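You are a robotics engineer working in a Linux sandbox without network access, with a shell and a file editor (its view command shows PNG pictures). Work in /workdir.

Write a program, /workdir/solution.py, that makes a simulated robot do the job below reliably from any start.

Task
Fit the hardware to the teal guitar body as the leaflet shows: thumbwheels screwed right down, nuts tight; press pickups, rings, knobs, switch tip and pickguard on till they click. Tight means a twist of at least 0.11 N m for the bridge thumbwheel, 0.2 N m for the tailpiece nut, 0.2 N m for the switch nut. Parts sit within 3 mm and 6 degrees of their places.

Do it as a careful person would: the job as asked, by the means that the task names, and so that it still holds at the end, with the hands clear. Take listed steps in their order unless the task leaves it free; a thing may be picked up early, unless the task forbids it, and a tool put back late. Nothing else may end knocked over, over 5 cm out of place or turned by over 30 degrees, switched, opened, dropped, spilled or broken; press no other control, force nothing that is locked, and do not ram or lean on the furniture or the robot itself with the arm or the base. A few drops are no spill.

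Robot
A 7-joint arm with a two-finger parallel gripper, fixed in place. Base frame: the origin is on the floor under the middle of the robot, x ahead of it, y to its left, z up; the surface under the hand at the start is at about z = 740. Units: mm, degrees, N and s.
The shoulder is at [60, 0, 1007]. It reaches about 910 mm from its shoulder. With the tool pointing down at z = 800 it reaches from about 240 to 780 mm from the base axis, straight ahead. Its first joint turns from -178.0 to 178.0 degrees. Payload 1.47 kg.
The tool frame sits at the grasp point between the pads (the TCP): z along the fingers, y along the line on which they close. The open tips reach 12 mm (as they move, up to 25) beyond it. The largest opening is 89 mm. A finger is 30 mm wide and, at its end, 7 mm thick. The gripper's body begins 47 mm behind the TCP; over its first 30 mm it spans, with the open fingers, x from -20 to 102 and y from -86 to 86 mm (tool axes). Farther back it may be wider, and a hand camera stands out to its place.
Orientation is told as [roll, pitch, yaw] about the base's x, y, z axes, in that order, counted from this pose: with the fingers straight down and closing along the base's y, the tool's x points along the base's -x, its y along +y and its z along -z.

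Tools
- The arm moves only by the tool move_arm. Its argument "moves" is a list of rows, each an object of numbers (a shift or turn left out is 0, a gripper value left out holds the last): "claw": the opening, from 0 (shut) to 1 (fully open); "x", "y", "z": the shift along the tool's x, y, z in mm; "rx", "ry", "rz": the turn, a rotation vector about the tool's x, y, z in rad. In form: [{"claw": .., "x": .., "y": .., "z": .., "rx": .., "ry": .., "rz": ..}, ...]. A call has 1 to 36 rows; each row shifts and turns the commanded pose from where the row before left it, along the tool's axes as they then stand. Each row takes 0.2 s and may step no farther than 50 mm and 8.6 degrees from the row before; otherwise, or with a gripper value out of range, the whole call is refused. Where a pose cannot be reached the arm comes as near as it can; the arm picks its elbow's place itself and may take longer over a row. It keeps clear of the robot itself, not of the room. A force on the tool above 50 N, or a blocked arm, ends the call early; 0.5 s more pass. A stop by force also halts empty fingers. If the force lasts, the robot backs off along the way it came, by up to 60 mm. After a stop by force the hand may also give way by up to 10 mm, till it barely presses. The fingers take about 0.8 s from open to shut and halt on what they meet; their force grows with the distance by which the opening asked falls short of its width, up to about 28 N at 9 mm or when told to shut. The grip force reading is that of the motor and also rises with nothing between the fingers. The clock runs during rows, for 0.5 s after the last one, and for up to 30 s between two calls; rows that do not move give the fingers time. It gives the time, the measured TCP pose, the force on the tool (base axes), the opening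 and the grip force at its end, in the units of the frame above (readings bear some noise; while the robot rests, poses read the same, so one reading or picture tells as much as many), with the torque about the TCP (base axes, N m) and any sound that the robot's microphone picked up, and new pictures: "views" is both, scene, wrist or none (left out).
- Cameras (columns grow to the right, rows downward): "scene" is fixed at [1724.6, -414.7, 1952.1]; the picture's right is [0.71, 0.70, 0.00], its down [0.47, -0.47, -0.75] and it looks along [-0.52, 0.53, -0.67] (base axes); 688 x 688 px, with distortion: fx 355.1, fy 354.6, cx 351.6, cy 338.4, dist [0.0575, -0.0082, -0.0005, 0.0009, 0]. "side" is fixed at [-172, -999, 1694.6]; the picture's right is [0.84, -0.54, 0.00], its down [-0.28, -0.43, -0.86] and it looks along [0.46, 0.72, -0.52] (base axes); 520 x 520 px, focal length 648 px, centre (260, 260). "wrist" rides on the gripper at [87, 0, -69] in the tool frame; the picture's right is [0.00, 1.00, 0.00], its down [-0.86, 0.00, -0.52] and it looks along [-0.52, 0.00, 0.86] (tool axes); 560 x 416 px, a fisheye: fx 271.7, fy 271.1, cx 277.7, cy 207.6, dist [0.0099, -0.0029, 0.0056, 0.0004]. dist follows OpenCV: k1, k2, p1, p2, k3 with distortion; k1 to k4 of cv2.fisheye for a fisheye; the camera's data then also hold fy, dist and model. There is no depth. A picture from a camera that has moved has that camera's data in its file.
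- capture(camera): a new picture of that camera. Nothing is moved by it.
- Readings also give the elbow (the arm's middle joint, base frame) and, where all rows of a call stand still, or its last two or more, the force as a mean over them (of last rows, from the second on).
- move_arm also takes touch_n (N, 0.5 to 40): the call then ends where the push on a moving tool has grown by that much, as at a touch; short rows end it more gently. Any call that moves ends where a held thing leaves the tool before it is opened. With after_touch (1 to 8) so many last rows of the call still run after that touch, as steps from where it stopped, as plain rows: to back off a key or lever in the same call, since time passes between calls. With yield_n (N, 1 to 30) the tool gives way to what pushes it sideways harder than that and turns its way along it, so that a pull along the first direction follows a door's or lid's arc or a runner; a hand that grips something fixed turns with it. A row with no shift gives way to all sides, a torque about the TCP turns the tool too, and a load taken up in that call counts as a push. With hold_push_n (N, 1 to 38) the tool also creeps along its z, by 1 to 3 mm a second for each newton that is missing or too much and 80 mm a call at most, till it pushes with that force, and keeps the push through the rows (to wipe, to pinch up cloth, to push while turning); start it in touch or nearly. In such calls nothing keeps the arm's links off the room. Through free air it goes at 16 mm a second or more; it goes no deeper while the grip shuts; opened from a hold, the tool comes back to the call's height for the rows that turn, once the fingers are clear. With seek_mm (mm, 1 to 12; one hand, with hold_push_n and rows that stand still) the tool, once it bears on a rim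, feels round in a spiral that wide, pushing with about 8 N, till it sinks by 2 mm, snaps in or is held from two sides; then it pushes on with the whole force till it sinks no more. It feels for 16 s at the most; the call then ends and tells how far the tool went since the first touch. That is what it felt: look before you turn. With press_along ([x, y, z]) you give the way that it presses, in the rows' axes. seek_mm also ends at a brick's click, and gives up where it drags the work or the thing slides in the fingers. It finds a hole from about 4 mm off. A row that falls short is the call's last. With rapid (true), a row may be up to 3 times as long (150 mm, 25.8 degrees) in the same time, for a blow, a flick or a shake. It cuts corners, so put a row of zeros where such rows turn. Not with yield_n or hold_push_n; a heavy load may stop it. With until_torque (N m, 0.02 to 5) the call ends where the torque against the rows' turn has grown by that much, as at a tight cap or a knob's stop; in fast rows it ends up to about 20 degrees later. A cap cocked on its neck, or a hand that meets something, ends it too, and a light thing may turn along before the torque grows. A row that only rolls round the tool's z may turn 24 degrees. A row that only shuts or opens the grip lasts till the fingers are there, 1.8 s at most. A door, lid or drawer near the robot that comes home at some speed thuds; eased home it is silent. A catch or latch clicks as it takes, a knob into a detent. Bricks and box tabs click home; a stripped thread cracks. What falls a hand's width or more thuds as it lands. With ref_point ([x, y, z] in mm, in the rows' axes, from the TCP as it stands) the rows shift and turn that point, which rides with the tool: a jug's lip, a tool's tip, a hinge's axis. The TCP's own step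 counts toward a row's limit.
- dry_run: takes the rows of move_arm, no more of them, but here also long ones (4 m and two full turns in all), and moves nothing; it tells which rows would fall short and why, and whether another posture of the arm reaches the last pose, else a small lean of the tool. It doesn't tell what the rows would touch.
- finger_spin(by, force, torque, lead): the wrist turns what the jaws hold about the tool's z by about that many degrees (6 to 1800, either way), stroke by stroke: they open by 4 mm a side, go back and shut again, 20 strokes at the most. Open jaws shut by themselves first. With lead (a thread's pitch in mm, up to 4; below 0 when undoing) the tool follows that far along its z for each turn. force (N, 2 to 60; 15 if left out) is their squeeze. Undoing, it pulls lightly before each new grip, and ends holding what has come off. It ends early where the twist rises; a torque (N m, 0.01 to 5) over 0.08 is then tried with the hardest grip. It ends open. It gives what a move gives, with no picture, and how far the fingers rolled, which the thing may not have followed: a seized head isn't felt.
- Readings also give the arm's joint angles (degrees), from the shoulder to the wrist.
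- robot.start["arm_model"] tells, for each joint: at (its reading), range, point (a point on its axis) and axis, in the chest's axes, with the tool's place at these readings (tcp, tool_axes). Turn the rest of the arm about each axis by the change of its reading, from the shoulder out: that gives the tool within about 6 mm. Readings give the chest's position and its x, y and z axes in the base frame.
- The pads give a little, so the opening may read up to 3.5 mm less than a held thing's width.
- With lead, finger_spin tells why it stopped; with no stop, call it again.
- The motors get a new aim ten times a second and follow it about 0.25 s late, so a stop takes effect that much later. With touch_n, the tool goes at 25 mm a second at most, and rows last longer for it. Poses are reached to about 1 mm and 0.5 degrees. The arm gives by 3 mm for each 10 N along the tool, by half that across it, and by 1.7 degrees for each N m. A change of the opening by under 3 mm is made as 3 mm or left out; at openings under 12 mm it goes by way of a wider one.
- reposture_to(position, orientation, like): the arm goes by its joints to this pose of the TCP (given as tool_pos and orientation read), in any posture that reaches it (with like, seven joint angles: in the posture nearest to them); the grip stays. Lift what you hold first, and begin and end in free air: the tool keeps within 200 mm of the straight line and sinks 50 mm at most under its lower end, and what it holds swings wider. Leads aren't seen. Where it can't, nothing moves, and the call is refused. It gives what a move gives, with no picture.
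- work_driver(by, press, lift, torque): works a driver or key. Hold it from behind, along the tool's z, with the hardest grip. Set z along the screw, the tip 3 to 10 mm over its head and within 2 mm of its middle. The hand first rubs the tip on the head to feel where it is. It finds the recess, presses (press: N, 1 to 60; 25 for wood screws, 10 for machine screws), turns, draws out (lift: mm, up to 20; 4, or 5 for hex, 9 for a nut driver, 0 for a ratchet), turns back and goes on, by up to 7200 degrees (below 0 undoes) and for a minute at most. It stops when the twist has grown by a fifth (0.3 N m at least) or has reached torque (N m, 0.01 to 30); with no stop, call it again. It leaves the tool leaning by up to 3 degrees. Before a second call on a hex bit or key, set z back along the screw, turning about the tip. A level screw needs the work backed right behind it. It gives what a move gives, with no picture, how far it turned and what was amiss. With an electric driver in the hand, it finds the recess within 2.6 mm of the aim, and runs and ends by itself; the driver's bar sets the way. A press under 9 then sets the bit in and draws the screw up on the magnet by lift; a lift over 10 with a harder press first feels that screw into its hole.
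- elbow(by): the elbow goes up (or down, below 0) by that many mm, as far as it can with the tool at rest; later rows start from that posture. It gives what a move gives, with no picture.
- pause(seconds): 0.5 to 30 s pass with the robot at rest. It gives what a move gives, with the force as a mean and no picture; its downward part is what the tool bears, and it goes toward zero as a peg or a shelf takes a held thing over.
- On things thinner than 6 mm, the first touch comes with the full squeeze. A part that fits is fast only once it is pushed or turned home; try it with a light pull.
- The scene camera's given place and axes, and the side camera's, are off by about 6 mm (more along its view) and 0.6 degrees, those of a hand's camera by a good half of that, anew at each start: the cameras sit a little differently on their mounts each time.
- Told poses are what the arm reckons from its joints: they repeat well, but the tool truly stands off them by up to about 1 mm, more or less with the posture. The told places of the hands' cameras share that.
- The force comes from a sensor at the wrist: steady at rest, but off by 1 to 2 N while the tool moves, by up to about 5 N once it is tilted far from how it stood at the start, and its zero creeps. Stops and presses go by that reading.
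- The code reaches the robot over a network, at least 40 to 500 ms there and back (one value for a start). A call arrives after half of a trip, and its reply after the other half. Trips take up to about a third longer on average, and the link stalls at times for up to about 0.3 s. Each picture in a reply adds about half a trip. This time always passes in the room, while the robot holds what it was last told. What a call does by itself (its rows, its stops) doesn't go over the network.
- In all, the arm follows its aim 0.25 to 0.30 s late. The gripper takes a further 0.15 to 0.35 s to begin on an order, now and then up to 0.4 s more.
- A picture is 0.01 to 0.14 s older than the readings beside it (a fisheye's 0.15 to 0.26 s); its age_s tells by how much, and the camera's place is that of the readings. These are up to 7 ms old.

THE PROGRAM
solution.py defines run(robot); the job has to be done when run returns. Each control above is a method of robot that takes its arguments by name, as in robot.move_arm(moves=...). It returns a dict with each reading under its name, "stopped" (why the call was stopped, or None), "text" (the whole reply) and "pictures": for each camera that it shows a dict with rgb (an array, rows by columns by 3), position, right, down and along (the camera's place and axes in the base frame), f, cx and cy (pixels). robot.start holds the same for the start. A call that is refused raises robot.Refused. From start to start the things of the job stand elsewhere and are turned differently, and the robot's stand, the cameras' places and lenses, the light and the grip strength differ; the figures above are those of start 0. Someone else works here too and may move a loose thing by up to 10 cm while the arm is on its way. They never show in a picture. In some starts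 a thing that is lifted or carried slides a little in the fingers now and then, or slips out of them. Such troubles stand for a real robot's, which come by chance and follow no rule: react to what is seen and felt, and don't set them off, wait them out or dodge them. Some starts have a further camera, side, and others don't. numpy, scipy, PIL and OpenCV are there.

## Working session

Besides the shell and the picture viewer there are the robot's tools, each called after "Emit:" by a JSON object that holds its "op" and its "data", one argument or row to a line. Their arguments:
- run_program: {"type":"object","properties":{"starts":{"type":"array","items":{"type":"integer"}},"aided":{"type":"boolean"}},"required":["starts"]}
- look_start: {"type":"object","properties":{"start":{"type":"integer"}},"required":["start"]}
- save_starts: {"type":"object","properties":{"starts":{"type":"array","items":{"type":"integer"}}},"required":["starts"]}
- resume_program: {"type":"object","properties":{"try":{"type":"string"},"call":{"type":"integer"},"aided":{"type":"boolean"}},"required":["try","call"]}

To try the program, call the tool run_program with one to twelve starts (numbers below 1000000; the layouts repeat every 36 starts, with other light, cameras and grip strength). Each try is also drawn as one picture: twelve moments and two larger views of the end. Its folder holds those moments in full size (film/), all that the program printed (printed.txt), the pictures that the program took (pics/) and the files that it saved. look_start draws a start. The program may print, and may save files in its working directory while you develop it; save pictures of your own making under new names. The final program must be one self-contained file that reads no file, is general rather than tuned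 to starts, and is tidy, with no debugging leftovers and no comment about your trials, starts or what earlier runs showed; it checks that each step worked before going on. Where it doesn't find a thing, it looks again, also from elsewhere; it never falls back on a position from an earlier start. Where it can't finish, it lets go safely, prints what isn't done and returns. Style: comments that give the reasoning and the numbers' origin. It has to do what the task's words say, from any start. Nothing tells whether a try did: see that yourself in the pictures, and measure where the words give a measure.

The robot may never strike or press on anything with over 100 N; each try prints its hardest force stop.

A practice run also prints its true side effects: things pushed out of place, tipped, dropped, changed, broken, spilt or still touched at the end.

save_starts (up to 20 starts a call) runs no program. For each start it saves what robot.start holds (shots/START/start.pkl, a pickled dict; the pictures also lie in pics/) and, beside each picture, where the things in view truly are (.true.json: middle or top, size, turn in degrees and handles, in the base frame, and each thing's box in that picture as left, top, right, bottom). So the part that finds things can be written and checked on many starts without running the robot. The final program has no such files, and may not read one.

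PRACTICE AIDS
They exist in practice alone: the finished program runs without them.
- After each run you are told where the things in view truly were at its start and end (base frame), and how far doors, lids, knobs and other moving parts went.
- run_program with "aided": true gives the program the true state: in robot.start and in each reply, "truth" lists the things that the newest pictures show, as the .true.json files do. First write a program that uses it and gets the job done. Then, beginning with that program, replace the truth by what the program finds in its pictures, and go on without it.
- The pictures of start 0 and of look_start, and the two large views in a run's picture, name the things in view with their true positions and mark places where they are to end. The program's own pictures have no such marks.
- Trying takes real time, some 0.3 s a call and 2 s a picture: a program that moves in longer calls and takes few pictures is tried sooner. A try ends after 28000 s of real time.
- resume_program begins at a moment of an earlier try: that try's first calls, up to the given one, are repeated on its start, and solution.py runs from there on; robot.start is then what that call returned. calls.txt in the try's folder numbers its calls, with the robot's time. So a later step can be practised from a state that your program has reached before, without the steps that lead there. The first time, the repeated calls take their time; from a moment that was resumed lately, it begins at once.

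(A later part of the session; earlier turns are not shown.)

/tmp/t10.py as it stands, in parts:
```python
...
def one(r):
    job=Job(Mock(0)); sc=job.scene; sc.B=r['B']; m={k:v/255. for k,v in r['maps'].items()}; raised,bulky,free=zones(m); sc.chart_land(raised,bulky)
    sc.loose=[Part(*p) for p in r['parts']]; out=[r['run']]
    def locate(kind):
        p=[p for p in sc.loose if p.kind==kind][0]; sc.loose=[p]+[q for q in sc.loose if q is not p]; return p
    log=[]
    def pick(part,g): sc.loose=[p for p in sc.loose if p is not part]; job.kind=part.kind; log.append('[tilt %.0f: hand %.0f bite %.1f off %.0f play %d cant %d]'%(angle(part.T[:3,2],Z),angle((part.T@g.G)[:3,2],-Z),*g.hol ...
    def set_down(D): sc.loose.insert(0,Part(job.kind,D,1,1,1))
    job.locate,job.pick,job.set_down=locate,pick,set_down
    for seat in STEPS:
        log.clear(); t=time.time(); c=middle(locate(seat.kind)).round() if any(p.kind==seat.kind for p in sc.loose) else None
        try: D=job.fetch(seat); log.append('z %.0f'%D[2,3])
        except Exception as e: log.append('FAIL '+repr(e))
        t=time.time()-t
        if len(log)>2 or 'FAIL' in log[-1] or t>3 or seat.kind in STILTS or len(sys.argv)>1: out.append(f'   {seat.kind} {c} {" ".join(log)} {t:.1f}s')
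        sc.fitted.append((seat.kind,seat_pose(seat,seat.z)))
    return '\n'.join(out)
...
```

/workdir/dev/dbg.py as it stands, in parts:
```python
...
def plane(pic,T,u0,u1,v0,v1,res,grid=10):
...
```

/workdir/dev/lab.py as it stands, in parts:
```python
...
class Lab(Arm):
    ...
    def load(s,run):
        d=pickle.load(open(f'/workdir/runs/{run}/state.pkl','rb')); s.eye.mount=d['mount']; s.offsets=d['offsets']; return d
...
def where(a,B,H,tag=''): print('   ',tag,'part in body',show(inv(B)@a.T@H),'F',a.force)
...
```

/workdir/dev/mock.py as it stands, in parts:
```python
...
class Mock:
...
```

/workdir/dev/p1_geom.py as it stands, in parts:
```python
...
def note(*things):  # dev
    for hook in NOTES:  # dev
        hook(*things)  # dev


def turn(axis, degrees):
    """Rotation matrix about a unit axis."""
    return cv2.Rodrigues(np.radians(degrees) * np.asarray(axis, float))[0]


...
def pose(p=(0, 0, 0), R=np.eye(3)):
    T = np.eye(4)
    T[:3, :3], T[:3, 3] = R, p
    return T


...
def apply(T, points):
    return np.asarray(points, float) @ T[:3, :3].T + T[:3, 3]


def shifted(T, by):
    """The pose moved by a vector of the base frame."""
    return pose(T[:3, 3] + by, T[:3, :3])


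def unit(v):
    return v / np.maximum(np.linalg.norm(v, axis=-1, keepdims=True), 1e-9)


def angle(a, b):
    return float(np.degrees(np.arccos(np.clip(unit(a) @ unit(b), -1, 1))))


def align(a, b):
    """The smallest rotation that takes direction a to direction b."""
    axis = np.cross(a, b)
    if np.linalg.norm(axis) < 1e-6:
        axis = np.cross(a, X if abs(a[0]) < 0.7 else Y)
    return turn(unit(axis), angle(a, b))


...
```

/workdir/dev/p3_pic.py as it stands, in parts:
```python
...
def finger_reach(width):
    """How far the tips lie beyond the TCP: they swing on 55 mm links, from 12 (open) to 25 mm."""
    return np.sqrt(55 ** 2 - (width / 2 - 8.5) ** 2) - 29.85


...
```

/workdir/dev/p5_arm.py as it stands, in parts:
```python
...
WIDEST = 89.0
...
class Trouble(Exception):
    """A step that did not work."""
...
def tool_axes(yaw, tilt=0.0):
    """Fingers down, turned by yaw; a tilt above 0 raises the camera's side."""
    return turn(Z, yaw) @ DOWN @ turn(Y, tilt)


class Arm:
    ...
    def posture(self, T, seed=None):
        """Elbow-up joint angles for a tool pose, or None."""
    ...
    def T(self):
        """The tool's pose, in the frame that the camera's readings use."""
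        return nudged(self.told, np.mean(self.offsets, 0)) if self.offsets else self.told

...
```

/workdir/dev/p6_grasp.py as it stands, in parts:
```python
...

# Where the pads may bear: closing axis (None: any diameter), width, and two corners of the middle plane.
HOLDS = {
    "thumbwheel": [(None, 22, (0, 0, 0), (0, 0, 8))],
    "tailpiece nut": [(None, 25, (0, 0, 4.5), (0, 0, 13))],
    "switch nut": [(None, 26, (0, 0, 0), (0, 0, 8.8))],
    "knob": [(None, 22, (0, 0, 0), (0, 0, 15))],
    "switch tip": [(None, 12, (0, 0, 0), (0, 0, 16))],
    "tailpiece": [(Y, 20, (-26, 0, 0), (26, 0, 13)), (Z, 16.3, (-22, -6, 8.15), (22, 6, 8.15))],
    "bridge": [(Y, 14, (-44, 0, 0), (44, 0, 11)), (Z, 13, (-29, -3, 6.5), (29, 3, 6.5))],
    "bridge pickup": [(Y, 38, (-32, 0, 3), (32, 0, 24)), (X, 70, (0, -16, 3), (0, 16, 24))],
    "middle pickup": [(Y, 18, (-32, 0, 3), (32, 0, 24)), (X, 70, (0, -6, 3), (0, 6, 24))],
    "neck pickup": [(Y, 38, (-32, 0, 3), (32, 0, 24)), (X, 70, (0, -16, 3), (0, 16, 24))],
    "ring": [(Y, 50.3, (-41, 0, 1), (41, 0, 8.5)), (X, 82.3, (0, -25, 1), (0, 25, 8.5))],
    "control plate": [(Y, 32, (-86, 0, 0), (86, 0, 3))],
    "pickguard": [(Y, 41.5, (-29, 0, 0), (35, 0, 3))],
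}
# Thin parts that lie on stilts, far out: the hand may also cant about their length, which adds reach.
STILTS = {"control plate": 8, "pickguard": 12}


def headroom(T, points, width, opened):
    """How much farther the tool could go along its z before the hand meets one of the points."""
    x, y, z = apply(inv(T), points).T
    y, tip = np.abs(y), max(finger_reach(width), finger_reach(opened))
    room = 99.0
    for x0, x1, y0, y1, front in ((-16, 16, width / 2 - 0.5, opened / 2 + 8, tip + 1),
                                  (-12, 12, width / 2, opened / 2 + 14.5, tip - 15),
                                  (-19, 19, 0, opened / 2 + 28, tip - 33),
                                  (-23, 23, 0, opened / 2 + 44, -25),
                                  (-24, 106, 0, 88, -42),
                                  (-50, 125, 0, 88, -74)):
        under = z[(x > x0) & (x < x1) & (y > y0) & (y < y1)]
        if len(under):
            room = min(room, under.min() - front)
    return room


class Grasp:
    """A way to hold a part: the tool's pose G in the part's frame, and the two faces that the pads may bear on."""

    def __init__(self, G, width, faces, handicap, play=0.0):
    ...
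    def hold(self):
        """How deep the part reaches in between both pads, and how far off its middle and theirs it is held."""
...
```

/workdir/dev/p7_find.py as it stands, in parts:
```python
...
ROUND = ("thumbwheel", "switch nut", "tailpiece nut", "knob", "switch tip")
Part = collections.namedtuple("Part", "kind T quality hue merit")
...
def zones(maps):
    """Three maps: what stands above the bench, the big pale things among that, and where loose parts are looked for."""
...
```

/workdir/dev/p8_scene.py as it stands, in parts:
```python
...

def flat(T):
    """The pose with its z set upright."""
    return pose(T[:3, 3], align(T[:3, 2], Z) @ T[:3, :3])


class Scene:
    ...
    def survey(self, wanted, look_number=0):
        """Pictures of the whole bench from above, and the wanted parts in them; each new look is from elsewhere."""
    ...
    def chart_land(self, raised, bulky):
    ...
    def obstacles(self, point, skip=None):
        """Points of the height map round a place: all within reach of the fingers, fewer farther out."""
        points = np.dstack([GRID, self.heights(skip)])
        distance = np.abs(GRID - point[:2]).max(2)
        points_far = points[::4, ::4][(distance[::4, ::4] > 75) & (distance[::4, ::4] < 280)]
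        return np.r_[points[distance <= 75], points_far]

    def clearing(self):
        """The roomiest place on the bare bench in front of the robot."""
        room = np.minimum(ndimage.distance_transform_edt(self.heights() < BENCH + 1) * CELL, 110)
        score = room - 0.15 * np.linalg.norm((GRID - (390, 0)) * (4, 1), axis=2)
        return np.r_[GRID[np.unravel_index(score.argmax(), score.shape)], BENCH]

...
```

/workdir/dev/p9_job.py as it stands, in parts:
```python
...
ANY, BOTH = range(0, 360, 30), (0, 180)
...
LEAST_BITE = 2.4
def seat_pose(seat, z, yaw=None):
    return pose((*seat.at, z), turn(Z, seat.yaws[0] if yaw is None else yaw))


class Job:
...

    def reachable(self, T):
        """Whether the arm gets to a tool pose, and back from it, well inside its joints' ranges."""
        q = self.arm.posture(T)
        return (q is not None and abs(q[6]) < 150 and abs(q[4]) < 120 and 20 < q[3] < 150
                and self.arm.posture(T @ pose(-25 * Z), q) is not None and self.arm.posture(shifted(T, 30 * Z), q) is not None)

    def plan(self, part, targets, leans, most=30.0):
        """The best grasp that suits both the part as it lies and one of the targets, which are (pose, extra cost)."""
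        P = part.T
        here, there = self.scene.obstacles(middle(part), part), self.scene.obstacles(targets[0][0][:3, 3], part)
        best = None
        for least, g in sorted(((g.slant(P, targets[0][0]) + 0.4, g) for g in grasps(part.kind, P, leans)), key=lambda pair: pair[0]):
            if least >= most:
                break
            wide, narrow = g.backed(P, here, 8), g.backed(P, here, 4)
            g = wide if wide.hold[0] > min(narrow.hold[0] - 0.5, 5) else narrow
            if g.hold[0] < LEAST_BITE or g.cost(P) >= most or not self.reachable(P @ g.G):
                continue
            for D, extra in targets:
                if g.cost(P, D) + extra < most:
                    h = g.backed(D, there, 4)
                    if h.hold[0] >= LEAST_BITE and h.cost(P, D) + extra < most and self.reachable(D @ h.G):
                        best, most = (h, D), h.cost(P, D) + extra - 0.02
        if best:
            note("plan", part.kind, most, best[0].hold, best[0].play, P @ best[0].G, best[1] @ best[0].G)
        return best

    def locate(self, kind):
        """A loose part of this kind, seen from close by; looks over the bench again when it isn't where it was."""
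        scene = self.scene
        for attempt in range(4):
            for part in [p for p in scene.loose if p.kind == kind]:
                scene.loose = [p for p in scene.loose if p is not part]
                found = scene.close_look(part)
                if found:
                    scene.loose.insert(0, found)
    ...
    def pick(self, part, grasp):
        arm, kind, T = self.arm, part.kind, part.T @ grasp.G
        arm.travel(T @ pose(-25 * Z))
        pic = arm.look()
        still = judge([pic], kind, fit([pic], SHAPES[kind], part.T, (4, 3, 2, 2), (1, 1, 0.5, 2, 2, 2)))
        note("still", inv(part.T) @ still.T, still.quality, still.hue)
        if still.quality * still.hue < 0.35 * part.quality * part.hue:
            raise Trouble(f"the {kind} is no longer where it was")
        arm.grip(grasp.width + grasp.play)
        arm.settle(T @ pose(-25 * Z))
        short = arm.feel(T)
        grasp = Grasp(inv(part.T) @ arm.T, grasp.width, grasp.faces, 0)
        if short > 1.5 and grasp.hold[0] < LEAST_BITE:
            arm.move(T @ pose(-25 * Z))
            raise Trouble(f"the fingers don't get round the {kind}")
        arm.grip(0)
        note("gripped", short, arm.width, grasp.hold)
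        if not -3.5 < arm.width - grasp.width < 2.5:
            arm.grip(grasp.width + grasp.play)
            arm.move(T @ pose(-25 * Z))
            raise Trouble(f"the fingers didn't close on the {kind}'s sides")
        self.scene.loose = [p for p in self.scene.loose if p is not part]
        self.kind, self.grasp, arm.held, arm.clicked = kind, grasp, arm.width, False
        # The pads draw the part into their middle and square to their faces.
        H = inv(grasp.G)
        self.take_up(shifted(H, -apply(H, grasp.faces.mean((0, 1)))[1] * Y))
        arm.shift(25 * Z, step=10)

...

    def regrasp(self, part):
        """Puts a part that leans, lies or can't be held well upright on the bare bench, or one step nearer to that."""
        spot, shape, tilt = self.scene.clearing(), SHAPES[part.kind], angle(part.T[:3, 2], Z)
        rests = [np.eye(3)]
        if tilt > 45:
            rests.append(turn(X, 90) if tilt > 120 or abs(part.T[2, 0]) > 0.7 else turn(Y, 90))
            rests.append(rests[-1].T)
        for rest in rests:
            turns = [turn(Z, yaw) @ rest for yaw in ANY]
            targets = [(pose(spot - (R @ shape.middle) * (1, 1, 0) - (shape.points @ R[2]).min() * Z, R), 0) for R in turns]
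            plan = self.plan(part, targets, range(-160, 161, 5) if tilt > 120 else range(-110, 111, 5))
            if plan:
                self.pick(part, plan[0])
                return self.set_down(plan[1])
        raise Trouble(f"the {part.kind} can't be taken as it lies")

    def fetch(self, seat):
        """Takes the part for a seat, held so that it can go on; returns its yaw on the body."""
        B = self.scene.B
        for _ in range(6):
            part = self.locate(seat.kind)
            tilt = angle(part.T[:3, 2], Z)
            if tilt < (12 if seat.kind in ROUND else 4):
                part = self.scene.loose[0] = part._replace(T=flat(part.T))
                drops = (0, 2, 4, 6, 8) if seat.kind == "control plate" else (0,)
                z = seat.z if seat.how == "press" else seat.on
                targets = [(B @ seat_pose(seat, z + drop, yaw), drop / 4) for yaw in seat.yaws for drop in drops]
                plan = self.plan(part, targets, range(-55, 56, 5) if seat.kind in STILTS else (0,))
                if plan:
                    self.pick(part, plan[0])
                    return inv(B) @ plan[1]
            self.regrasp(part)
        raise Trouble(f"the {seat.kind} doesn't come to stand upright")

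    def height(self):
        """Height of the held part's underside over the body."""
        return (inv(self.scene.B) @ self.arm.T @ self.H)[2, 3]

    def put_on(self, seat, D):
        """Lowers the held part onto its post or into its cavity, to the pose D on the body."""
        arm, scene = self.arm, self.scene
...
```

```bash
cd /workdir; cat > /tmp/t11.py <<'E'
import sys; sys.path.insert(0,'/workdir/dev')
from lab import *
from p9_job import *
from mock import Mock
R=pickle.load(open('/tmp/survey.pkl','rb')); r=R[6]
job=Job(Mock(0)); sc=job.scene; sc.B=r['B']; m={k:v/255. for k,v in r['maps'].items()}; raised,bulky,free=zones(m); sc.chart_land(raised,bulky)
sc.loose=[Part(*p) for p in r['parts']]
print(sc.clearing(), job.arm.limits)
for x in (300,340,380,420,460):
    print(x,[job.arm.posture(pose((x,y,765),tool_axes(180))) for y in (0,150)])
for yaw in range(0,360,45):
  for t in (-70,-45,45,70): print(yaw,t,job.arm.posture(pose((400,0,780),tool_axes(yaw,t))))
E
python /tmp/t11.py
```

```text
[352. -36. 740.] [[-175.  175.]
 [-116.  118.]
 [-175.  175.]
 [  -3.  181.]
 [-175.  175.]
 [ -95.  178.]
 [-175.  175.]]
300 [array([  0.01, -16.4 ,   0.  , 175.15,   0.01,  21.25,  -0.  ]), array([ 32.  ,  -7.68,   0.  , 166.85,   0.01,  20.82,  31.99])]
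340 [array([  0.01,  -8.23,   0.  , 167.44,   0.01,  20.79,  -0.01]), array([ 28.17,  -1.8 ,   0.  , 160.15,   0.01,  21.64,  28.17])]
380 [array([  0.  ,  -1.42,   0.  , 159.69,   0.01,  21.73,  -0.01]), array([ 25.11,   3.69,   0.  , 153.1 ,   0.01,  23.22,  25.1 ])]
420 [array([  0.  ,   4.66,   0.  , 151.78,   0.01,  23.56,  -0.  ]), array([ 22.62,   8.98,   0.  , 145.73,   0.01,  25.29,  22.61])]
460 [array([  0.  ,  10.38,   0.  , 143.67,   0.01,  25.95,  -0.  ]), array([ 20.55,  14.16,   0.  , 137.96,   0.  ,  27.89,  20.55])]
0 -70 None
0 -45 None
0 45 None
0 70 None
45 -70 [-37.77  17.01   1.07 158.96  96.77  69.16   4.22]
45 -45 [-16.84  -0.61   0.79 161.48  98.42  38.73  27.32]
45 45 [ 14.8   25.08  -0.82 121.76 -21.86  74.8  162.79]
45 70 [ 19.52  45.25  -1.   101.21 -24.64 100.18 165.1 ]
90 -70 [-34.76  30.86   1.81 130.2   52.37  80.31  16.52]
90 -45 [-23.96  12.92   1.43 142.32  50.03  57.87  27.32]
90 45 [ 23.96  12.93  -1.43 142.32 -50.03  57.87 152.68]
90 70 [ 34.75  30.86  -1.81 130.2  -52.37  80.31 163.48]
135 -70 [-19.53  45.24   1.   101.21  24.64 100.18  14.91]
135 -45 [-14.8   25.07   0.82 121.77  21.86  74.8   17.21]
135 45 [ 16.84  -0.61  -0.78 161.48 -98.41  38.73 152.69]
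135 70 None
180 -70 [ -0.    52.26  -0.    87.02  -0.   110.73   0.  ]
180 -45 [ -0.    30.05   0.   112.78   0.    82.18   0.  ]
180 45 [  0.02  26.55  -0.01 177.05  -0.   -68.6    0.01]
180 70 None
225 -70 [ 19.52  45.24  -1.   101.21 -24.64 100.18 -14.9 ]
225 -45 [ 14.8   25.07  -0.82 121.77 -21.86  74.8  -17.21]
225 45 [ -16.84   -0.61    0.79  161.48   98.42   38.73 -152.69]
225 70 None
270 -70 [ 34.75  30.85  -1.81 130.2  -52.37  80.31 -16.52]
270 -45 [ 23.95  12.92  -1.43 142.33 -50.03  57.87 -27.32]
270 45 [ -23.96   12.93    1.43  142.33   50.03   57.87 -152.68]
270 70 [ -34.76   30.86    1.81  130.2    52.37   80.31 -163.49]
315 -70 [ 37.77  17.01  -1.07 158.96 -96.77  69.16  -4.22]
315 -45 [ 16.84  -0.62  -0.78 161.48 -98.42  38.73 -27.32]
315 45 [ -14.8    25.08    0.82  121.77   21.86   74.8  -162.79]
315 70 [ -19.53   45.25    1.    101.21   24.64  100.18 -165.1 ]
```

```bash
cd /workdir; sed -i 's/abs(q\[6\]) < 150 and abs(q\[4\]) < 120 and 20 < q\[3\] < 150/abs(q[6]) < 158 and abs(q[4]) < 120 and 20 < q[3] < 168/' dev/p9_job.py; sed -i 's/(GRID - (390, 0)) \* (4, 1)/(GRID - (400, 0)) * (6, 1)/' dev/p8_scene.py; timeout 560 python /tmp/t10.py
```

```text
014_start123
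   bridge [748. 430. 746.] [tilt 0: hand 20 bite 5.7 off 27 play 4 cant 0] [tilt 0: hand 0 bite 10.0 off 1 play 8 cant 0] z 11 1.0s
   middle pickup [ 560. -286.  757.] FAIL Trouble("the middle pickup can't be taken as it lies") 2.1s
   ring [ 662. -420.  753.] [tilt 0: hand 5 bite 6.0 off 3 play 8 cant 0] [tilt 0: hand 0 bite 6.5 off 1 play 8 cant 0] z 0 0.5s
   control plate [767. 315. 757.] [tilt 0: hand 21 bite 4.5 off 11 play 8 cant 5] z 8 5.4s
   switch nut [500. 249. 749.] [tilt 25: hand 20 bite 6.4 off 1 play 8 cant 0] [tilt 0: hand 0 bite 7.8 off 1 play 8 cant 0] z 9 1.2s
   switch tip [633. 415. 754.] FAIL Trouble("the switch tip can't be taken as it lies") 4.5s
   pickguard [ 751. -377.  762.] [tilt 0: hand 25 bite 3.9 off 10 play 8 cant 5] z 8 2.1s
014_start41
   bridge [651. 197. 746.] FAIL Trouble("the bridge can't be taken as it lies") 0.2s
   middle pickup [ 492. -280.  754.] FAIL Trouble("the middle pickup can't be taken as it lies") 2.3s
   ring [ 662. -420.  752.] [tilt 0: hand 5 bite 6.0 off 3 play 8 cant 0] [tilt 0: hand 0 bite 6.5 off 1 play 8 cant 0] z 0 0.5s
   control plate [768. 315. 757.] [tilt 0: hand 25 bite 3.6 off 9 play 8 cant 5] z 6 4.2s
   switch nut [509. 209. 750.] [tilt 29: hand 24 bite 6.4 off 1 play 8 cant 0] [tilt 0: hand 0 bite 7.8 off 1 play 8 cant 0] z 9 1.3s
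   switch tip [712. 402. 755.] FAIL Trouble("the switch tip can't be taken as it lies") 2.6s
   pickguard [ 751. -378.  761.] [tilt 0: hand 25 bite 4.2 off 9 play 8 cant 5] z 8 1.8s
014_start46
   middle pickup [ 453. -270.  755.] [tilt 72: hand 38 bite 10.7 off 9 play 8 cant 0] [tilt 0: hand 0 bite 10.9 off 6 play 8 cant 0] z -12 0.3s
   control plate [718. 315. 757.] [tilt 0: hand 5 bite 5.4 off 0 play 8 cant 0] z 4 1.6s
   knob [494. 433. 751.] FAIL Trouble("the knob can't be taken as it lies") 4.2s
   switch tip [610. 225. 754.] FAIL Trouble("the switch tip can't be taken as it lies") 3.2s
   pickguard [ 702. -378.  762.] [tilt 0: hand 10 bite 8.5 off 0 play 8 cant 0] z 8 0.2s
014_start56
   bridge [634. 355. 754.] [tilt 5: hand 5 bite 8.0 off 2 play 8 cant 0] [tilt 0: hand 0 bite 10.0 off 1 play 8 cant 0] z 11 0.4s
   tailpiece nut [577. 421. 750.] [tilt 48: hand 13 bite 5.8 off 5 play 8 cant 0] [tilt 0: hand 0 bite 10.5 off 0 play 8 cant 0] z 17 1.5s
   middle pickup [ 450. -257.  755.] [tilt 61: hand 36 bite 12.6 off 9 play 8 cant 0] [tilt 0: hand 0 bite 10.9 off 6 play 8 cant 0] z -12 0.4s
   control plate [718. 315. 758.] [tilt 0: hand 5 bite 5.5 off 0 play 8 cant 0] z 4 1.5s
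   knob [530. 435. 751.] FAIL Trouble("the knob can't be taken as it lies") 4.1s
   switch tip [796. 555. 753.] FAIL Trouble("the switch tip can't be taken as it lies") 1.7s
   pickguard [ 701. -378.  762.] [tilt 0: hand 10 bite 8.4 off 0 play 8 cant 0] z 8 0.2s
014_start74
   thumbwheel [491. 470. 749.] [tilt 31: hand 21 bite 4.2 off 3 play 8 cant 0] [tilt 0: hand 0 bite 7.0 off 1 play 8 cant 0] z 6 1.7s
   middle pickup [ 488. -247.  757.] FAIL Trouble("the middle pickup can't be taken as it lies") 2.1s
   control plate [718. 365. 758.] [tilt 0: hand 15 bite 6.0 off 4 play 8 cant 0] z 6 2.6s
   switch nut [495. 260. 749.] [tilt 28: hand 23 bite 6.3 off 2 play 8 cant 0] [tilt 0: hand 0 bite 7.8 off 1 play 8 cant 0] z 9 1.2s
   switch tip [659. 448. 755.] FAIL Trouble("the switch tip can't be taken as it lies") 4.1s
   pickguard [ 702. -328.  762.] [tilt 0: hand 10 bite 8.6 off 0 play 8 cant 0] z 8 0.2s
014_start99
   middle pickup [ 516. -363.  759.] [tilt 89: hand 54 bite 6.1 off 17 play 8 cant 0] [tilt 0: hand 0 bite 11.0 off 6 play 8 cant 0] z -12 0.6s
   control plate [712. 318. 758.] [tilt 0: hand 5 bite 5.4 off 0 play 8 cant 0] z 4 1.5s
   switch tip [660. 368. 756.] FAIL Trouble("the switch tip can't be taken as it lies") 4.4s
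   pickguard [ 702. -379.  763.] [tilt 0: hand 10 bite 8.4 off 0 play 8 cant 0] z 8 0.3s
015_start360
   bridge [633. 407. 754.] [tilt 5: hand 5 bite 7.5 off 2 play 8 cant 0] [tilt 0: hand 0 bite 10.0 off 1 play 8 cant 0] z 11 0.5s
   tailpiece nut [635. 479. 746.] [tilt 0: hand 10 bite 8.8 off 0 play 8 cant 0] [tilt 0: hand 0 bite 10.5 off 0 play 8 cant 0] z 17 1.4s
   middle pickup [ 497. -233.  758.] FAIL Trouble("the middle pickup can't be taken as it lies") 2.0s
   neck pickup [ 339. -303.  754.] FAIL Trouble("the neck pickup can't be taken as it lies") 6.1s
   control plate [717. 366. 757.] [tilt 0: hand 15 bite 5.6 off 9 play 8 cant 0] z 4 2.5s
   switch tip [625. 309. 756.] FAIL Trouble("the switch tip can't be taken as it lies") 4.3s
   pickguard [ 701. -326.  762.] [tilt 0: hand 10 bite 8.5 off 0 play 8 cant 0] z 8 0.2s
015_start361
   thumbwheel [525. 371. 748.] [tilt 24: hand 19 bite 5.6 off 2 play 8 cant 0] [tilt 0: hand 0 bite 7.0 off 1 play 8 cant 0] z 6 1.2s
   tailpiece [616. 155. 753.] FAIL Trouble("the tailpiece can't be taken as it lies") 0.3s
   bridge [648. 256. 754.] [tilt 5: hand 5 bite 8.0 off 1 play 8 cant 0] [tilt 0: hand 0 bite 10.0 off 1 play 8 cant 0] z 11 0.5s
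   bridge pickup [ 431. -341.  758.] [tilt 15: hand 10 bite 14.5 off 1 play 8 cant 0] [tilt 0: hand 0 bite 11.0 off 6 play 8 cant 0] z -12 0.2s
   middle pickup [ 516. -309.  756.] [tilt 87: hand 52 bite 9.7 off 13 play 8 cant 0] [tilt 0: hand 0 bite 10.9 off 6 play 8 cant 0] z -12 0.5s
   neck pickup [ 442. -521.  758.] [tilt 16: hand 11 bite 14.5 off 0 play 8 cant 0] [tilt 0: hand 0 bite 10.7 off 6 play 8 cant 0] z -12 0.2s
   control plate [717. 264. 758.] [tilt 0: hand 0 bite 4.3 off 0 play 8 cant 0] z 2 1.1s
   switch tip [674. 325. 755.] FAIL Trouble("the switch tip can't be taken as it lies") 3.7s
   pickguard [ 700. -429.  762.] [tilt 0: hand 20 bite 7.2 off 11 play 8 cant 0] z 8 0.7s
015_start362
   thumbwheel [490. 469. 749.] [tilt 31: hand 21 bite 4.2 off 3 play 8 cant 0] [tilt 0: hand 0 bite 7.0 off 1 play 8 cant 0] z 6 1.7s
   bridge [633. 404. 754.] [tilt 4: hand 4 bite 7.9 off 2 play 8 cant 0] [tilt 0: hand 0 bite 10.0 off 1 play 8 cant 0] z 11 0.5s
   middle pickup [ 487. -247.  757.] [tilt 90: hand 50 bite 4.2 off 13 play 8 cant 0] [tilt 0: hand 0 bite 10.8 off 6 play 8 cant 0] z -12 1.0s
   control plate [717. 363. 758.] [tilt 0: hand 15 bite 6.5 off 3 play 8 cant 0] z 6 2.6s
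   switch nut [495. 260. 750.] [tilt 34: hand 29 bite 5.9 off 2 play 8 cant 0] [tilt 0: hand 0 bite 7.8 off 1 play 8 cant 0] z 9 1.3s
   switch tip [659. 447. 755.] FAIL Trouble("the switch tip can't be taken as it lies") 4.1s
   pickguard [ 700. -328.  763.] [tilt 0: hand 10 bite 8.5 off 0 play 8 cant 0] z 8 0.2s
015_start363
   tailpiece [719. 330. 756.] [tilt 0: hand 10 bite 10.0 off 4 play 8 cant 0] [tilt 0: hand 0 bite 12.0 off 1 play 8 cant 0] z 3 0.4s
   bridge [683. 405. 754.] [tilt 0: hand 10 bite 8.4 off 5 play 8 cant 0] [tilt 0: hand 0 bite 10.0 off 1 play 8 cant 0] z 11 1.2s
   middle pickup [ 476. -294.  749.] [tilt 90: hand 50 bite 5.5 off 12 play 8 cant 0] [tilt 0: hand 0 bite 10.9 off 6 play 8 cant 0] z -12 0.5s
   control plate [768. 365. 756.] [tilt 0: hand 35 bite 3.3 off 24 play 8 cant 5] z 6 6.6s
   switch tip [645. 322. 756.] FAIL Trouble("the switch tip can't be taken as it lies") 3.7s
   pickguard [ 751. -328.  761.] [tilt 0: hand 30 bite 7.5 off 7 play 8 cant 0] z 8 1.1s
015_start364
   tailpiece [670. 278. 755.] [tilt 0: hand 15 bite 3.9 off 28 play 8 cant 0] [tilt 0: hand 0 bite 12.0 off 1 play 8 cant 0] z 2 0.6s
   middle pickup [ 446. -298.  753.] FAIL Trouble("the middle pickup can't be taken as it lies") 2.2s
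   control plate [718. 313. 758.] [tilt 0: hand 5 bite 5.4 off 0 play 8 cant 0] z 4 1.4s
   switch tip [639. 275. 755.] FAIL Trouble("the switch tip can't be taken as it lies") 3.3s
   pickguard [ 700. -379.  762.] [tilt 0: hand 10 bite 8.6 off 0 play 8 cant 0] z 8 0.2s
015_start365
   bridge [651. 198. 746.] FAIL Trouble("the bridge can't be taken as it lies") 0.2s
   middle pickup [ 493. -279.  756.] FAIL Trouble("the middle pickup can't be taken as it lies") 2.7s
   ring [ 662. -419.  753.] [tilt 0: hand 5 bite 6.0 off 3 play 8 cant 0] [tilt 0: hand 0 bite 6.5 off 1 play 8 cant 0] z 0 0.6s
   control plate [768. 316. 757.] [tilt 0: hand 25 bite 3.5 off 9 play 8 cant 5] z 6 4.9s
   switch nut [508. 210. 749.] [tilt 30: hand 25 bite 6.1 off 2 play 8 cant 0] [tilt 0: hand 0 bite 7.8 off 1 play 8 cant 0] z 9 1.4s
   switch tip [714. 402. 755.] FAIL Trouble("the switch tip can't be taken as it lies") 2.2s
   pickguard [ 752. -377.  762.] [tilt 0: hand 25 bite 4.4 off 15 play 8 cant 5] z 8 2.2s
015_start366
   neck pickup [ 451. -468.  760.] [tilt 13: hand 9 bite 14.5 off 0 play 8 cant 0] [tilt 0: hand 0 bite 10.6 off 6 play 8 cant 0] z -12 0.2s
   control plate [719. 314. 758.] [tilt 0: hand 5 bite 5.5 off 0 play 8 cant 0] z 4 1.6s
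   switch nut [452. 263. 749.] [tilt 31: hand 21 bite 5.0 off 2 play 8 cant 0] [tilt 0: hand 0 bite 7.8 off 1 play 8 cant 0] z 9 1.4s
   switch tip [666. 403. 754.] FAIL Trouble("the switch tip can't be taken as it lies") 3.9s
   pickguard [ 701. -378.  762.] [tilt 0: hand 10 bite 8.4 off 0 play 8 cant 0] z 8 0.3s
015_start367
   bridge [684. 306. 754.] [tilt 6: hand 6 bite 7.8 off 2 play 8 cant 0] [tilt 0: hand 0 bite 10.0 off 1 play 8 cant 0] z 11 0.4s
   tailpiece nut [720. 383. 752.] FAIL Trouble("the tailpiece nut can't be taken as it lies") 3.7s
   middle pickup [ 472. -408.  748.] FAIL Trouble("the middle pickup can't be taken as it lies") 2.1s
   ring [ 662. -470.  754.] [tilt 0: hand 15 bite 5.5 off 9 play 8 cant 0] [tilt 0: hand 0 bite 6.5 off 1 play 8 cant 0] z 0 1.9s
   control plate [770. 266. 756.] [tilt 0: hand 30 bite 4.4 off 12 play 8 cant 0] z 4 5.1s
   switch nut [506. 204. 750.] [tilt 38: hand 28 bite 5.2 off 2 play 8 cant 0] [tilt 0: hand 0 bite 7.8 off 1 play 8 cant 0] z 9 1.6s
   knob [606. 380. 751.] FAIL Trouble("the knob can't be taken as it lies") 4.6s
   switch tip [683. 224. 756.] FAIL Trouble("the switch tip can't be taken as it lies") 4.4s
   pickguard [ 751. -428.  763.] [tilt 0: hand 40 bite 3.3 off 30 play 8 cant 5] z 8 2.2s
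015_start368
   tailpiece nut [648. 478. 745.] [tilt 0: hand 15 bite 6.5 off 1 play 8 cant 0] [tilt 0: hand 0 bite 10.5 off 0 play 8 cant 0] z 17 1.8s
   bridge pickup [ 429. -214.  758.] [tilt 15: hand 10 bite 14.5 off 0 play 8 cant 0] [tilt 0: hand 0 bite 11.0 off 6 play 8 cant 0] z -12 0.2s
   middle pickup [ 500. -302.  758.] [tilt 88: hand 53 bite 10.0 off 13 play 8 cant 0] [tilt 0: hand 0 bite 11.0 off 6 play 8 cant 0] z -12 0.5s
   control plate [719. 364. 758.] [tilt 0: hand 15 bite 6.3 off 3 play 8 cant 0] z 6 2.6s
   switch tip [500. 484. 745.] FAIL Trouble("the switch tip can't be taken as it lies") 1.8s
   pickguard [ 702. -329.  762.] [tilt 0: hand 10 bite 8.5 off 0 play 8 cant 0] z 8 0.2s
015_start369
   bridge [691. 379. 746.] [tilt 11: hand 11 bite 4.0 off 26 play 4 cant 0] [tilt 0: hand 0 bite 10.0 off 1 play 8 cant 0] z 11 0.8s
   middle pickup [ 423. -324.  749.] FAIL Trouble("the middle pickup can't be taken as it lies") 1.9s
   control plate [717. 266. 758.] [tilt 0: hand 0 bite 4.6 off 0 play 8 cant 0] z 2 1.0s
   switch tip [636. 181. 756.] FAIL Trouble("the switch tip can't be taken as it lies") 4.5s
   pickguard [ 701. -427.  762.] [tilt 0: hand 20 bite 7.3 off 11 play 8 cant 0] z 8 0.6s
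015_start370
   middle pickup [ 453. -269.  755.] [tilt 72: hand 37 bite 11.4 off 8 play 8 cant 0] [tilt 0: hand 0 bite 11.0 off 6 play 8 cant 0] z -12 0.3s
   control plate [717. 315. 758.] [tilt 0: hand 5 bite 5.4 off 0 play 8 cant 0] z 4 1.7s
   knob [494. 434. 751.] FAIL Trouble("the knob can't be taken as it lies") 4.2s
   switch tip [610. 226. 755.] FAIL Trouble("the switch tip can't be taken as it lies") 3.4s
   pickguard [ 701. -378.  762.] [tilt 0: hand 10 bite 8.6 off 0 play 8 cant 0] z 8 0.2s
015_start371
   tailpiece nut [590. 375. 748.] [tilt 33: hand 18 bite 8.0 off 0 play 8 cant 0] [tilt 0: hand 0 bite 10.5 off 0 play 8 cant 0] z 17 0.7s
   bridge pickup [ 457. -408.  760.] [tilt 12: hand 8 bite 15.0 off 1 play 8 cant 0] [tilt 0: hand 0 bite 11.1 off 6 play 8 cant 0] z -12 0.2s
   middle pickup [ 446. -323.  758.] FAIL Trouble("the middle pickup can't be taken as it lies") 2.5s
   control plate [717. 264. 757.] [tilt 0: hand 0 bite 4.2 off 0 play 8 cant 0] z 2 1.1s
   switch tip [580. 154. 745.] FAIL Trouble("the switch tip can't be taken as it lies") 2.0s
   pickguard [ 702. -416.  761.] [tilt 0: hand 20 bite 7.3 off 5 play 8 cant 0] z 8 0.5s
```

```bash
cd /workdir; python - <<'E'
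s=open('/workdir/dev/p6_grasp.py').read()
s=s[:s.index('# Where the pads may bear')]+'''# Where the pads may bear: closing axis (None: any diameter), width, and two corners of the middle plane.
# The holds along z serve only to move a part that lies on its side.
HOLDS = {
    "thumbwheel": [(None, 22, (0, 0, 0), (0, 0, 8)), (Z, 8, (-7, -7, 4), (7, 7, 4))],
    "tailpiece nut": [(None, 25, (0, 0, 4.5), (0, 0, 13)), (Z, 13, (-5, -5, 6.5), (5, 5, 6.5))],
    "switch nut": [(None, 26, (0, 0, 0), (0, 0, 8.8)), (Z, 8.8, (-9, -9, 4.4), (9, 9, 4.4))],
    "knob": [(None, 22, (0, 0, 0), (0, 0, 15)), (Z, 18.6, (-5, -5, 9.3), (5, 5, 9.3))],
    "switch tip": [(None, 12, (0, 0, 0), (0, 0, 16)), (Z, 20, (-2, -2, 10), (2, 2, 10))],
    "tailpiece": [(Y, 20, (-26, 0, 0), (26, 0, 13)), (Y, 20, (-52, 0, 0), (52, 0, 7)), (Z, 16.3, (-22, -6, 8.1), (22, 6, 8.1))],
    "bridge": [(Y, 14, (-44, 0, 0), (44, 0, 11)), (Z, 12.5, (-44, -7, 6.2), (44, 7, 6.2))],
    "bridge pickup": [(Y, 38, (-32, 0, 3), (32, 0, 24)), (X, 70, (0, -16, 3), (0, 16, 24))],
    "middle pickup": [(Y, 18, (-32, 0, 3), (32, 0, 24)), (X, 70, (0, -6, 3), (0, 6, 24))],
    "neck pickup": [(Y, 38, (-32, 0, 3), (32, 0, 24)), (X, 70, (0, -16, 3), (0, 16, 24))],
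    "ring": [(Y, 50.3, (-41, 0, 1), (41, 0, 8.5)), (X, 82.3, (0, -25, 1), (0, 25, 8.5))],
    "control plate": [(Y, 32, (-86, 0, 0), (86, 0, 3))],
    "pickguard": [(Y, 41.5, (-29, 0, 0), (35, 0, 3))],
}
# Thin parts that lie on stilts, far out: the hand may also cant about their length, which adds reach.
STILTS = {"control plate": 8, "pickguard": 12}
SIDES = np.arange(-14, 14.1, 1.0)   # shifts of a grasp along the tool's x that are tried


class Grasp:
    """A way to hold a part: the tool's pose G in the part's frame, and the two faces that the pads may bear on."""

    def __init__(self, G, width, faces, handicap=0.0, play=0.0):
        self.G, self.width, self.faces, self.handicap, self.play = G, width, faces, handicap, play

    def room(self, P, points, play):
        """For each of the SIDES, how far the hand must draw back (below 0) to clear the points, with the part at P."""
        x, y, z = apply(inv(P @ self.G), points).T
        shut, wide = self.width / 2, min(self.width + play, WIDEST) / 2
        y, tip, room = np.abs(y), max(finger_reach(2 * shut), finger_reach(2 * wide)), np.zeros(len(SIDES))
        # Fingertips, their ribs, two pairs of links, the body, and the camera and wrist, each with a margin.
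        for x0, x1, y0, y1, front in ((-16, 16, shut - 0.5, wide + 8, tip + 1), (-12, 12, shut, wide + 14.5, tip - 15),
                                      (-19, 19, -1, wide + 28, tip - 33), (-23, 23, -1, wide + 44, -25),
                                      (-24, 106, -1, 88, -42), (-50, 125, -1, 88, -74)):
            near = (y > y0) & (y < y1) & (z < front) & (x > x0 + SIDES[0]) & (x < x1 + SIDES[-1])
            across = x[near] - SIDES[:, None]
            room = np.minimum(room, np.where((across > x0) & (across < x1), z[near] - front, 0).min(1, initial=0))
        return room

    def holds(self, sides=0.0, room=0.0):
        """How deep the part reaches in between both pads, and a cost that prefers a deep, central hold."""
        x, _, z = np.moveaxis(apply(inv(self.G), self.faces), -1, 0)
        x, z = x - np.reshape(sides, (-1, 1, 1)), z - np.reshape(room, (-1, 1, 1))
        depth = np.minimum(finger_reach(self.width) - z, 15 - np.abs(x))
        bite, on = np.maximum(depth.max(2).min(1), 0.01), (depth > 0) + 1e-9
        x_on, z_on = (np.average(a, (1, 2), on) for a in (x, z))
        return bite, 6 / bite + (np.hypot(x_on - x.mean((1, 2)), z_on - z.mean((1, 2))) + 0.5 * np.abs(x_on)) / 20

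    def best(self, room, play):
        """The best of the shifted and drawn back grasps, its bite and its cost."""
        bite, cost = self.holds(SIDES, room)
        k = cost.argmin()
        return Grasp(self.G @ pose((SIDES[k], 0, room[k])), self.width, self.faces, self.handicap, play), bite[k], cost[k]

    def slant(self, *poses):
        """The cost of leaning the hand, with the part at each of the poses."""
        return self.handicap + sum((np.degrees(np.arccos(np.clip(-P[2, :3] @ self.G[:3, 2], -1, 1))) / 40) ** 2 for P in poses)


def grasps(kind, P, leans):
    """All ways to turn the hand to a part that lies at P, each as deep as is of use."""
    up = P[:3, :3].T @ Z
    for number, (axis, width, low, high) in enumerate(HOLDS[kind]):
        low, high = np.array(low, float), np.array(high, float)
        lines = [np.linspace(a, b, min(int(b - a) + 1, 44 if b - a > 40 else 12)) for a, b in zip(low, high)]
        patch = np.stack(np.meshgrid(*lines), -1).reshape(-1, 3)
        if axis is None:
            level = unit(np.cross(Z, up)) if abs(up[2]) < 0.995 else X
            closings = [turn(Z, a) @ level for a in range(0, 360, 15)]
        else:
            closings = [axis, -axis]
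        slides = [s for s in (0, -20, 20, -40, 40, -60, 60) if abs(s) <= high[0] - 10 or s == 0]
        for closing in (c for c in closings if abs(c @ up) < 0.6):
            faces = np.array([patch + closing * width / 2, patch - closing * width / 2])
            straight = -Z if abs(closing[2]) < 0.5 else Y
            for lean, cant in itertools.product(leans, (0, -5, 5, -10, 10) if kind in STILTS else (0,)):
                R = turn(X, cant) @ np.c_[np.cross(closing, straight), closing, straight] @ turn(Y, lean)
                for slide in slides if R[:, 2] @ up < -0.28 else ():
                    middle = (low + high) / 2 + slide * X
                    near = faces[:, np.abs((patch - middle) @ R[:, 0]) < 15]
                    depth = min(((near - middle) @ R[:, 2]).max() + 2, 14)
                    yield Grasp(pose(middle + (depth - finger_reach(width)) * R[:, 2], R), width, faces, abs(cant) / 5 + number / 5)
'''
open('/workdir/dev/p6_grasp.py','w').write(s)

s=open('/workdir/dev/p9_job.py').read()
old=s[s.index('    def reachable('):s.index('    def locate(')]
new='''    def reachable(self, T):
        """Whether the arm gets to a tool pose, and back from it, well inside its joints' ranges."""
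        q = None
        for near in (T, T @ pose(-25 * Z), shifted(T, 30 * Z)):
            q = self.arm.posture(near, q)
            if q is None or abs(q[6]) > 165 or abs(q[4]) > 120 or not 15 < q[3] < 168:
                return False
        return True

    def plan(self, part, targets, leans):
        """The best grasp that suits both the part as it lies and one of the targets, which are (pose, extra cost)."""
        P, best, most = part.T, None, 30.0
        here, there = self.scene.obstacles(middle(part), part), self.scene.obstacles(targets[0][0][:3, 3], part)
        options = [(min(g.slant(P, D) + extra for D, extra in targets), g) for g in grasps(part.kind, P, leans)]
        for least, g in sorted(options, key=lambda option: option[0]):
            if least + 0.4 >= most:
                break
            # The fingers open by 8 mm more than the part's width, or by 4 where room is short.
            wide, narrow = g.room(P, here, 8), g.room(P, here, 4)
            (_, bite, _), (_, tight_bite, _) = g.best(wide, 8), g.best(narrow, 4)
            room, play = (wide, 8) if bite > min(tight_bite - 0.5, 5) else (narrow, 4)
            h, bite, cost = g.best(room, play)
            if bite < LEAST_BITE or least + cost >= most or not self.reachable(P @ h.G @ pose((0, 0, -8))):
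                continue
            for D, extra in targets:
                if g.slant(P, D) + extra + cost < most:
                    h, bite, both = g.best(np.minimum(room, g.room(D, there, 4)), play)
                    total = g.slant(P, D) + extra + both
                    if bite >= LEAST_BITE and total < most and self.reachable(D @ h.G) and self.reachable(P @ h.G):
                        best, most = (h, D), total - 0.02
        if best:
            note("plan", part.kind, most, best[0].holds()[0], best[0].play, P @ best[0].G, best[1] @ best[0].G)
        return best

'''
s=s.replace(old,new)
old=s[s.index('    def regrasp('):s.index('    def height(')]
new='''    def regrasp(self, part):
        """Stands a part that leans, lies or can't be held well upright on the bare bench, or gets it one step nearer to that."""
        spot, shape = self.scene.clearing(), SHAPES[part.kind]
        up = part.T[:3, :3].T @ Z
        tilt, across = angle(up, Z), unit(np.cross(Z, up))
        # Each choice lists the part's directions that may point up, with their costs. A part that is let go
        # within 12 degrees of upright settles by itself.
        choices = [[(Z, 0)] + [(turn(across, 12) @ Z, 1.5)] * (tilt > 45)]
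        if tilt > 45 and part.kind in ROUND:
            choices.append([(unit(up * (1, 1, 0)), 0)])
        elif tilt > 45:
            if part.kind in ("bridge", "tailpiece"):
                choices.append([(X, 0), (-X, 0)])
            choices.append([(Y, 0), (-Y, 0)])
        for choice in choices:
            turns = [(turn(Z, yaw) @ align(top, Z), extra) for top, extra in choice for yaw in ANY]
            targets = [(pose(spot - (R @ shape.middle) * (1, 1, 0) - (shape.points @ R[2]).min() * Z, R), extra) for R, extra in turns]
            plan = self.plan(part, targets, range(-180, 180, 5))
            if plan:
                self.pick(part, plan[0])
                return self.set_down(plan[1])
        raise Trouble(f"the {part.kind} can't be taken as it lies")

    def fetch(self, seat):
        """Takes the part for a seat, held so that it can go on; returns the pose on the body to bring it to."""
        for _ in range(6):
            part, B = self.locate(seat.kind), self.scene.B
            shape = SHAPES[seat.kind]
            level = flat(part.T, shape.middle)
            # A fit tells heights to about 2 mm, so a lesser slope is taken for none.
            if np.abs(apply(level, shape.points) - apply(part.T, shape.points))[:, 2].max() < 2.2:
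                part = self.scene.loose[0] = part._replace(T=level)
                drops = (0, 2, 4, 6, 8) if seat.kind == "control plate" else (0,)
                z = seat.z if seat.how == "press" else seat.on
                targets = [(B @ seat_pose(seat, z + drop, yaw), drop / 4) for yaw in seat.yaws for drop in drops]
                plan = self.plan(part, targets, range(-55, 56, 5) if seat.kind in STILTS else (0,))
                if plan:
                    self.pick(part, plan[0])
                    return inv(B) @ plan[1]
            self.regrasp(part)
        raise Trouble(f"the {seat.kind} doesn't come to stand upright")

'''
s=s.replace(old,new)
s=s.replace("Grasp(inv(part.T) @ arm.T, grasp.width, grasp.faces, 0)","Grasp(inv(part.T) @ arm.T, grasp.width, grasp.faces, play=grasp.play)").replace("grasp.hold[0] < LEAST_BITE","grasp.holds()[0] < LEAST_BITE").replace("arm.width, grasp.hold)","arm.width, grasp.holds()[0])")
open('/workdir/dev/p9_job.py','w').write(s)
s=open('/workdir/dev/p8_scene.py').read()
s=s.replace('''def flat(T):
    """The pose with its z set upright."""
    return pose(T[:3, 3], align(T[:3, 2], Z) @ T[:3, :3])
''','''def flat(T, centre):
    """The pose, turned upright about a point of its own."""
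    R = align(T[:3, 2], Z) @ T[:3, :3]
    return pose(apply(T, centre) - R @ centre, R)
''')
open('/workdir/dev/p8_scene.py','w').write(s)
s=open('/tmp/t10.py').read()
s=s.replace("log.append('[tilt %.0f: hand %.0f bite %.1f off %.0f play %d cant %d]'%(angle(part.T[:3,2],Z),angle((part.T@g.G)[:3,2],-Z),*g.hold,g.play,g.handicap*5))","log.append('[t%.0f h%.0f b%.1f p%d c%d w%d]'%(angle(part.T[:3,2],Z),angle((part.T@g.G)[:3,2],-Z),g.holds()[0][0],g.play,g.handicap*5,g.width))")
s=s.replace("def set_down(D): sc.loose.insert(0,Part(job.kind,D,1,1,1))","def set_down(D): log.append('>%.0f'%angle(D[:3,2],Z)); sc.loose.insert(0,Part(job.kind,flat(D,0*Z) if D[2,2]>.9 else D,1,1,1))")
s=s.replace("if len(log)>2 or 'FAIL' in log[-1] or t>3 or seat.kind in STILTS or len(sys.argv)>1","if len(log)>4 or 'FAIL' in log[-1] or t>8 or seat.kind=='switch tip' or len(sys.argv)>1")
open('/tmp/t10.py','w').write(s)
E
timeout 570 python /tmp/t10.py
```

```text
014_start123
   switch tip [633. 415. 754.] [t87 h3 b5.9 p8 c1 w20] >90 [t90 h65 b3.4 p8 c0 w12] >0 [t0 h0 b15.0 p8 c0 w12] z 20 3.4s
014_start41
   bridge [651. 197. 746.] [t89 h40 b5.8 p4 c1 w12] >90 [t90 h30 b13.3 p8 c0 w14] >12 [t0 h0 b13.0 p8 c0 w14] z 11 2.4s
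   switch tip [712. 402. 755.] [t90 h14 b5.8 p8 c1 w20] >90 [t90 h65 b3.3 p8 c0 w12] >0 [t0 h0 b15.0 p8 c0 w12] z 20 2.9s
014_start46
   knob [494. 433. 751.] [t89 h1 b7.8 p8 c1 w18] >90 [t90 h55 b6.7 p8 c0 w22] >12 [t0 h0 b15.0 p8 c0 w22] z 6 4.6s
   switch tip [610. 225. 754.] [t88 h13 b2.4 p8 c0 w12] >12 [t0 h0 b15.0 p8 c0 w12] z 20 1.1s
014_start56
   knob [530. 435. 751.] [t90 h3 b6.4 p8 c1 w18] >90 [t90 h65 b4.8 p8 c0 w22] >0 [t0 h0 b14.0 p8 c0 w22] z 6 4.5s
   switch tip [796. 555. 753.] FAIL Trouble("the switch tip can't be taken as it lies") 1.4s
014_start74
   switch tip [659. 448. 755.] [t86 h11 b5.4 p8 c1 w20] >90 [t90 h50 b2.9 p8 c0 w12] >12 [t0 h0 b15.0 p8 c0 w12] z 20 2.6s
014_start99
   switch tip [660. 368. 756.] [t86 h5 b6.3 p8 c1 w20] >90 [t90 h55 b3.3 p8 c0 w12] >12 [t0 h0 b15.0 p8 c0 w12] z 20 3.3s
015_start360
   neck pickup [ 339. -303.  754.] [t179 h31 b14.5 p8 c1 w70] >90 [t90 h55 b14.6 p8 c1 w70] >0 [t0 h0 b10.4 p8 c0 w38] z -12 5.5s
   switch tip [625. 309. 756.] [t80 h15 b3.9 p8 c0 w12] >12 [t0 h0 b15.0 p8 c0 w12] z 20 0.7s
015_start361
   switch tip [674. 325. 755.] [t86 h4 b6.3 p8 c1 w20] >90 [t90 h55 b3.2 p8 c0 w12] >12 [t0 h0 b15.0 p8 c0 w12] z 20 3.0s
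015_start362
   switch tip [659. 447. 755.] [t85 h9 b5.2 p8 c1 w20] >90 [t90 h3 b6.3 p8 c1 w20] >90 [t90 h55 b3.4 p8 c0 w12] >12 [t0 h0 b15.0 p8 c0 w12] z 20 4.6s
015_start363
   switch tip [645. 322. 756.] [t111 h11 b4.1 p8 c0 w12] >90 [t90 h65 b3.6 p8 c0 w12] >0 [t0 h0 b15.0 p8 c0 w12] z 20 4.1s
015_start364
   switch tip [639. 275. 755.] [t89 h2 b6.9 p8 c1 w20] >90 [t90 h55 b3.2 p8 c0 w12] >12 [t0 h0 b15.0 p8 c0 w12] z 20 3.3s
015_start365
   bridge [651. 198. 746.] [t89 h30 b7.1 p4 c1 w12] >90 [t90 h30 b13.3 p8 c0 w14] >12 [t0 h0 b13.0 p8 c0 w14] z 11 3.1s
   switch tip [714. 402. 755.] [t109 h21 b3.2 p8 c0 w12] >90 [t90 h65 b3.3 p8 c0 w12] >0 [t0 h0 b15.0 p8 c0 w12] z 20 3.5s
015_start366
   switch tip [666. 403. 754.] [t91 h51 b2.9 p8 c0 w12] >12 [t0 h0 b15.0 p8 c0 w12] z 20 0.9s
015_start367
   knob [606. 380. 751.] [t90 h0 b7.2 p8 c1 w18] >90 [t90 h70 b6.4 p8 c0 w22] >0 [t0 h0 b14.0 p8 c0 w22] z 6 4.5s
   switch tip [683. 224. 756.] [t86 h16 b2.7 p8 c0 w12] >0 [t0 h0 b15.0 p8 c0 w12] z 20 1.0s
015_start368
   switch tip [500. 484. 745.] [t91 h39 b2.5 p4 c0 w12] >90 [t90 h55 b3.2 p8 c0 w12] >12 [t0 h0 b15.0 p8 c0 w12] z 20 2.1s
015_start369
   bridge [691. 379. 746.] FAIL Trouble("the bridge can't be taken as it lies") 0.5s
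   switch tip [636. 181. 756.] [t76 h11 b5.1 p8 c0 w12] >12 [t0 h0 b15.0 p8 c0 w12] z 20 0.7s
015_start370
   knob [494. 434. 751.] [t92 h13 b5.9 p8 c0 w22] >90 [t90 h65 b4.8 p8 c0 w22] >0 [t0 h0 b14.0 p8 c0 w22] z 6 4.6s
   switch tip [610. 226. 755.] [t87 h12 b2.9 p8 c0 w12] >12 [t0 h0 b15.0 p8 c0 w12] z 20 0.9s
015_start371
   switch tip [580. 154. 745.] [t87 h20 b4.0 p8 c1 w20] >90 [t90 h55 b3.4 p8 c0 w12] >12 [t0 h0 b15.0 p8 c0 w12] z 20 2.5s
```

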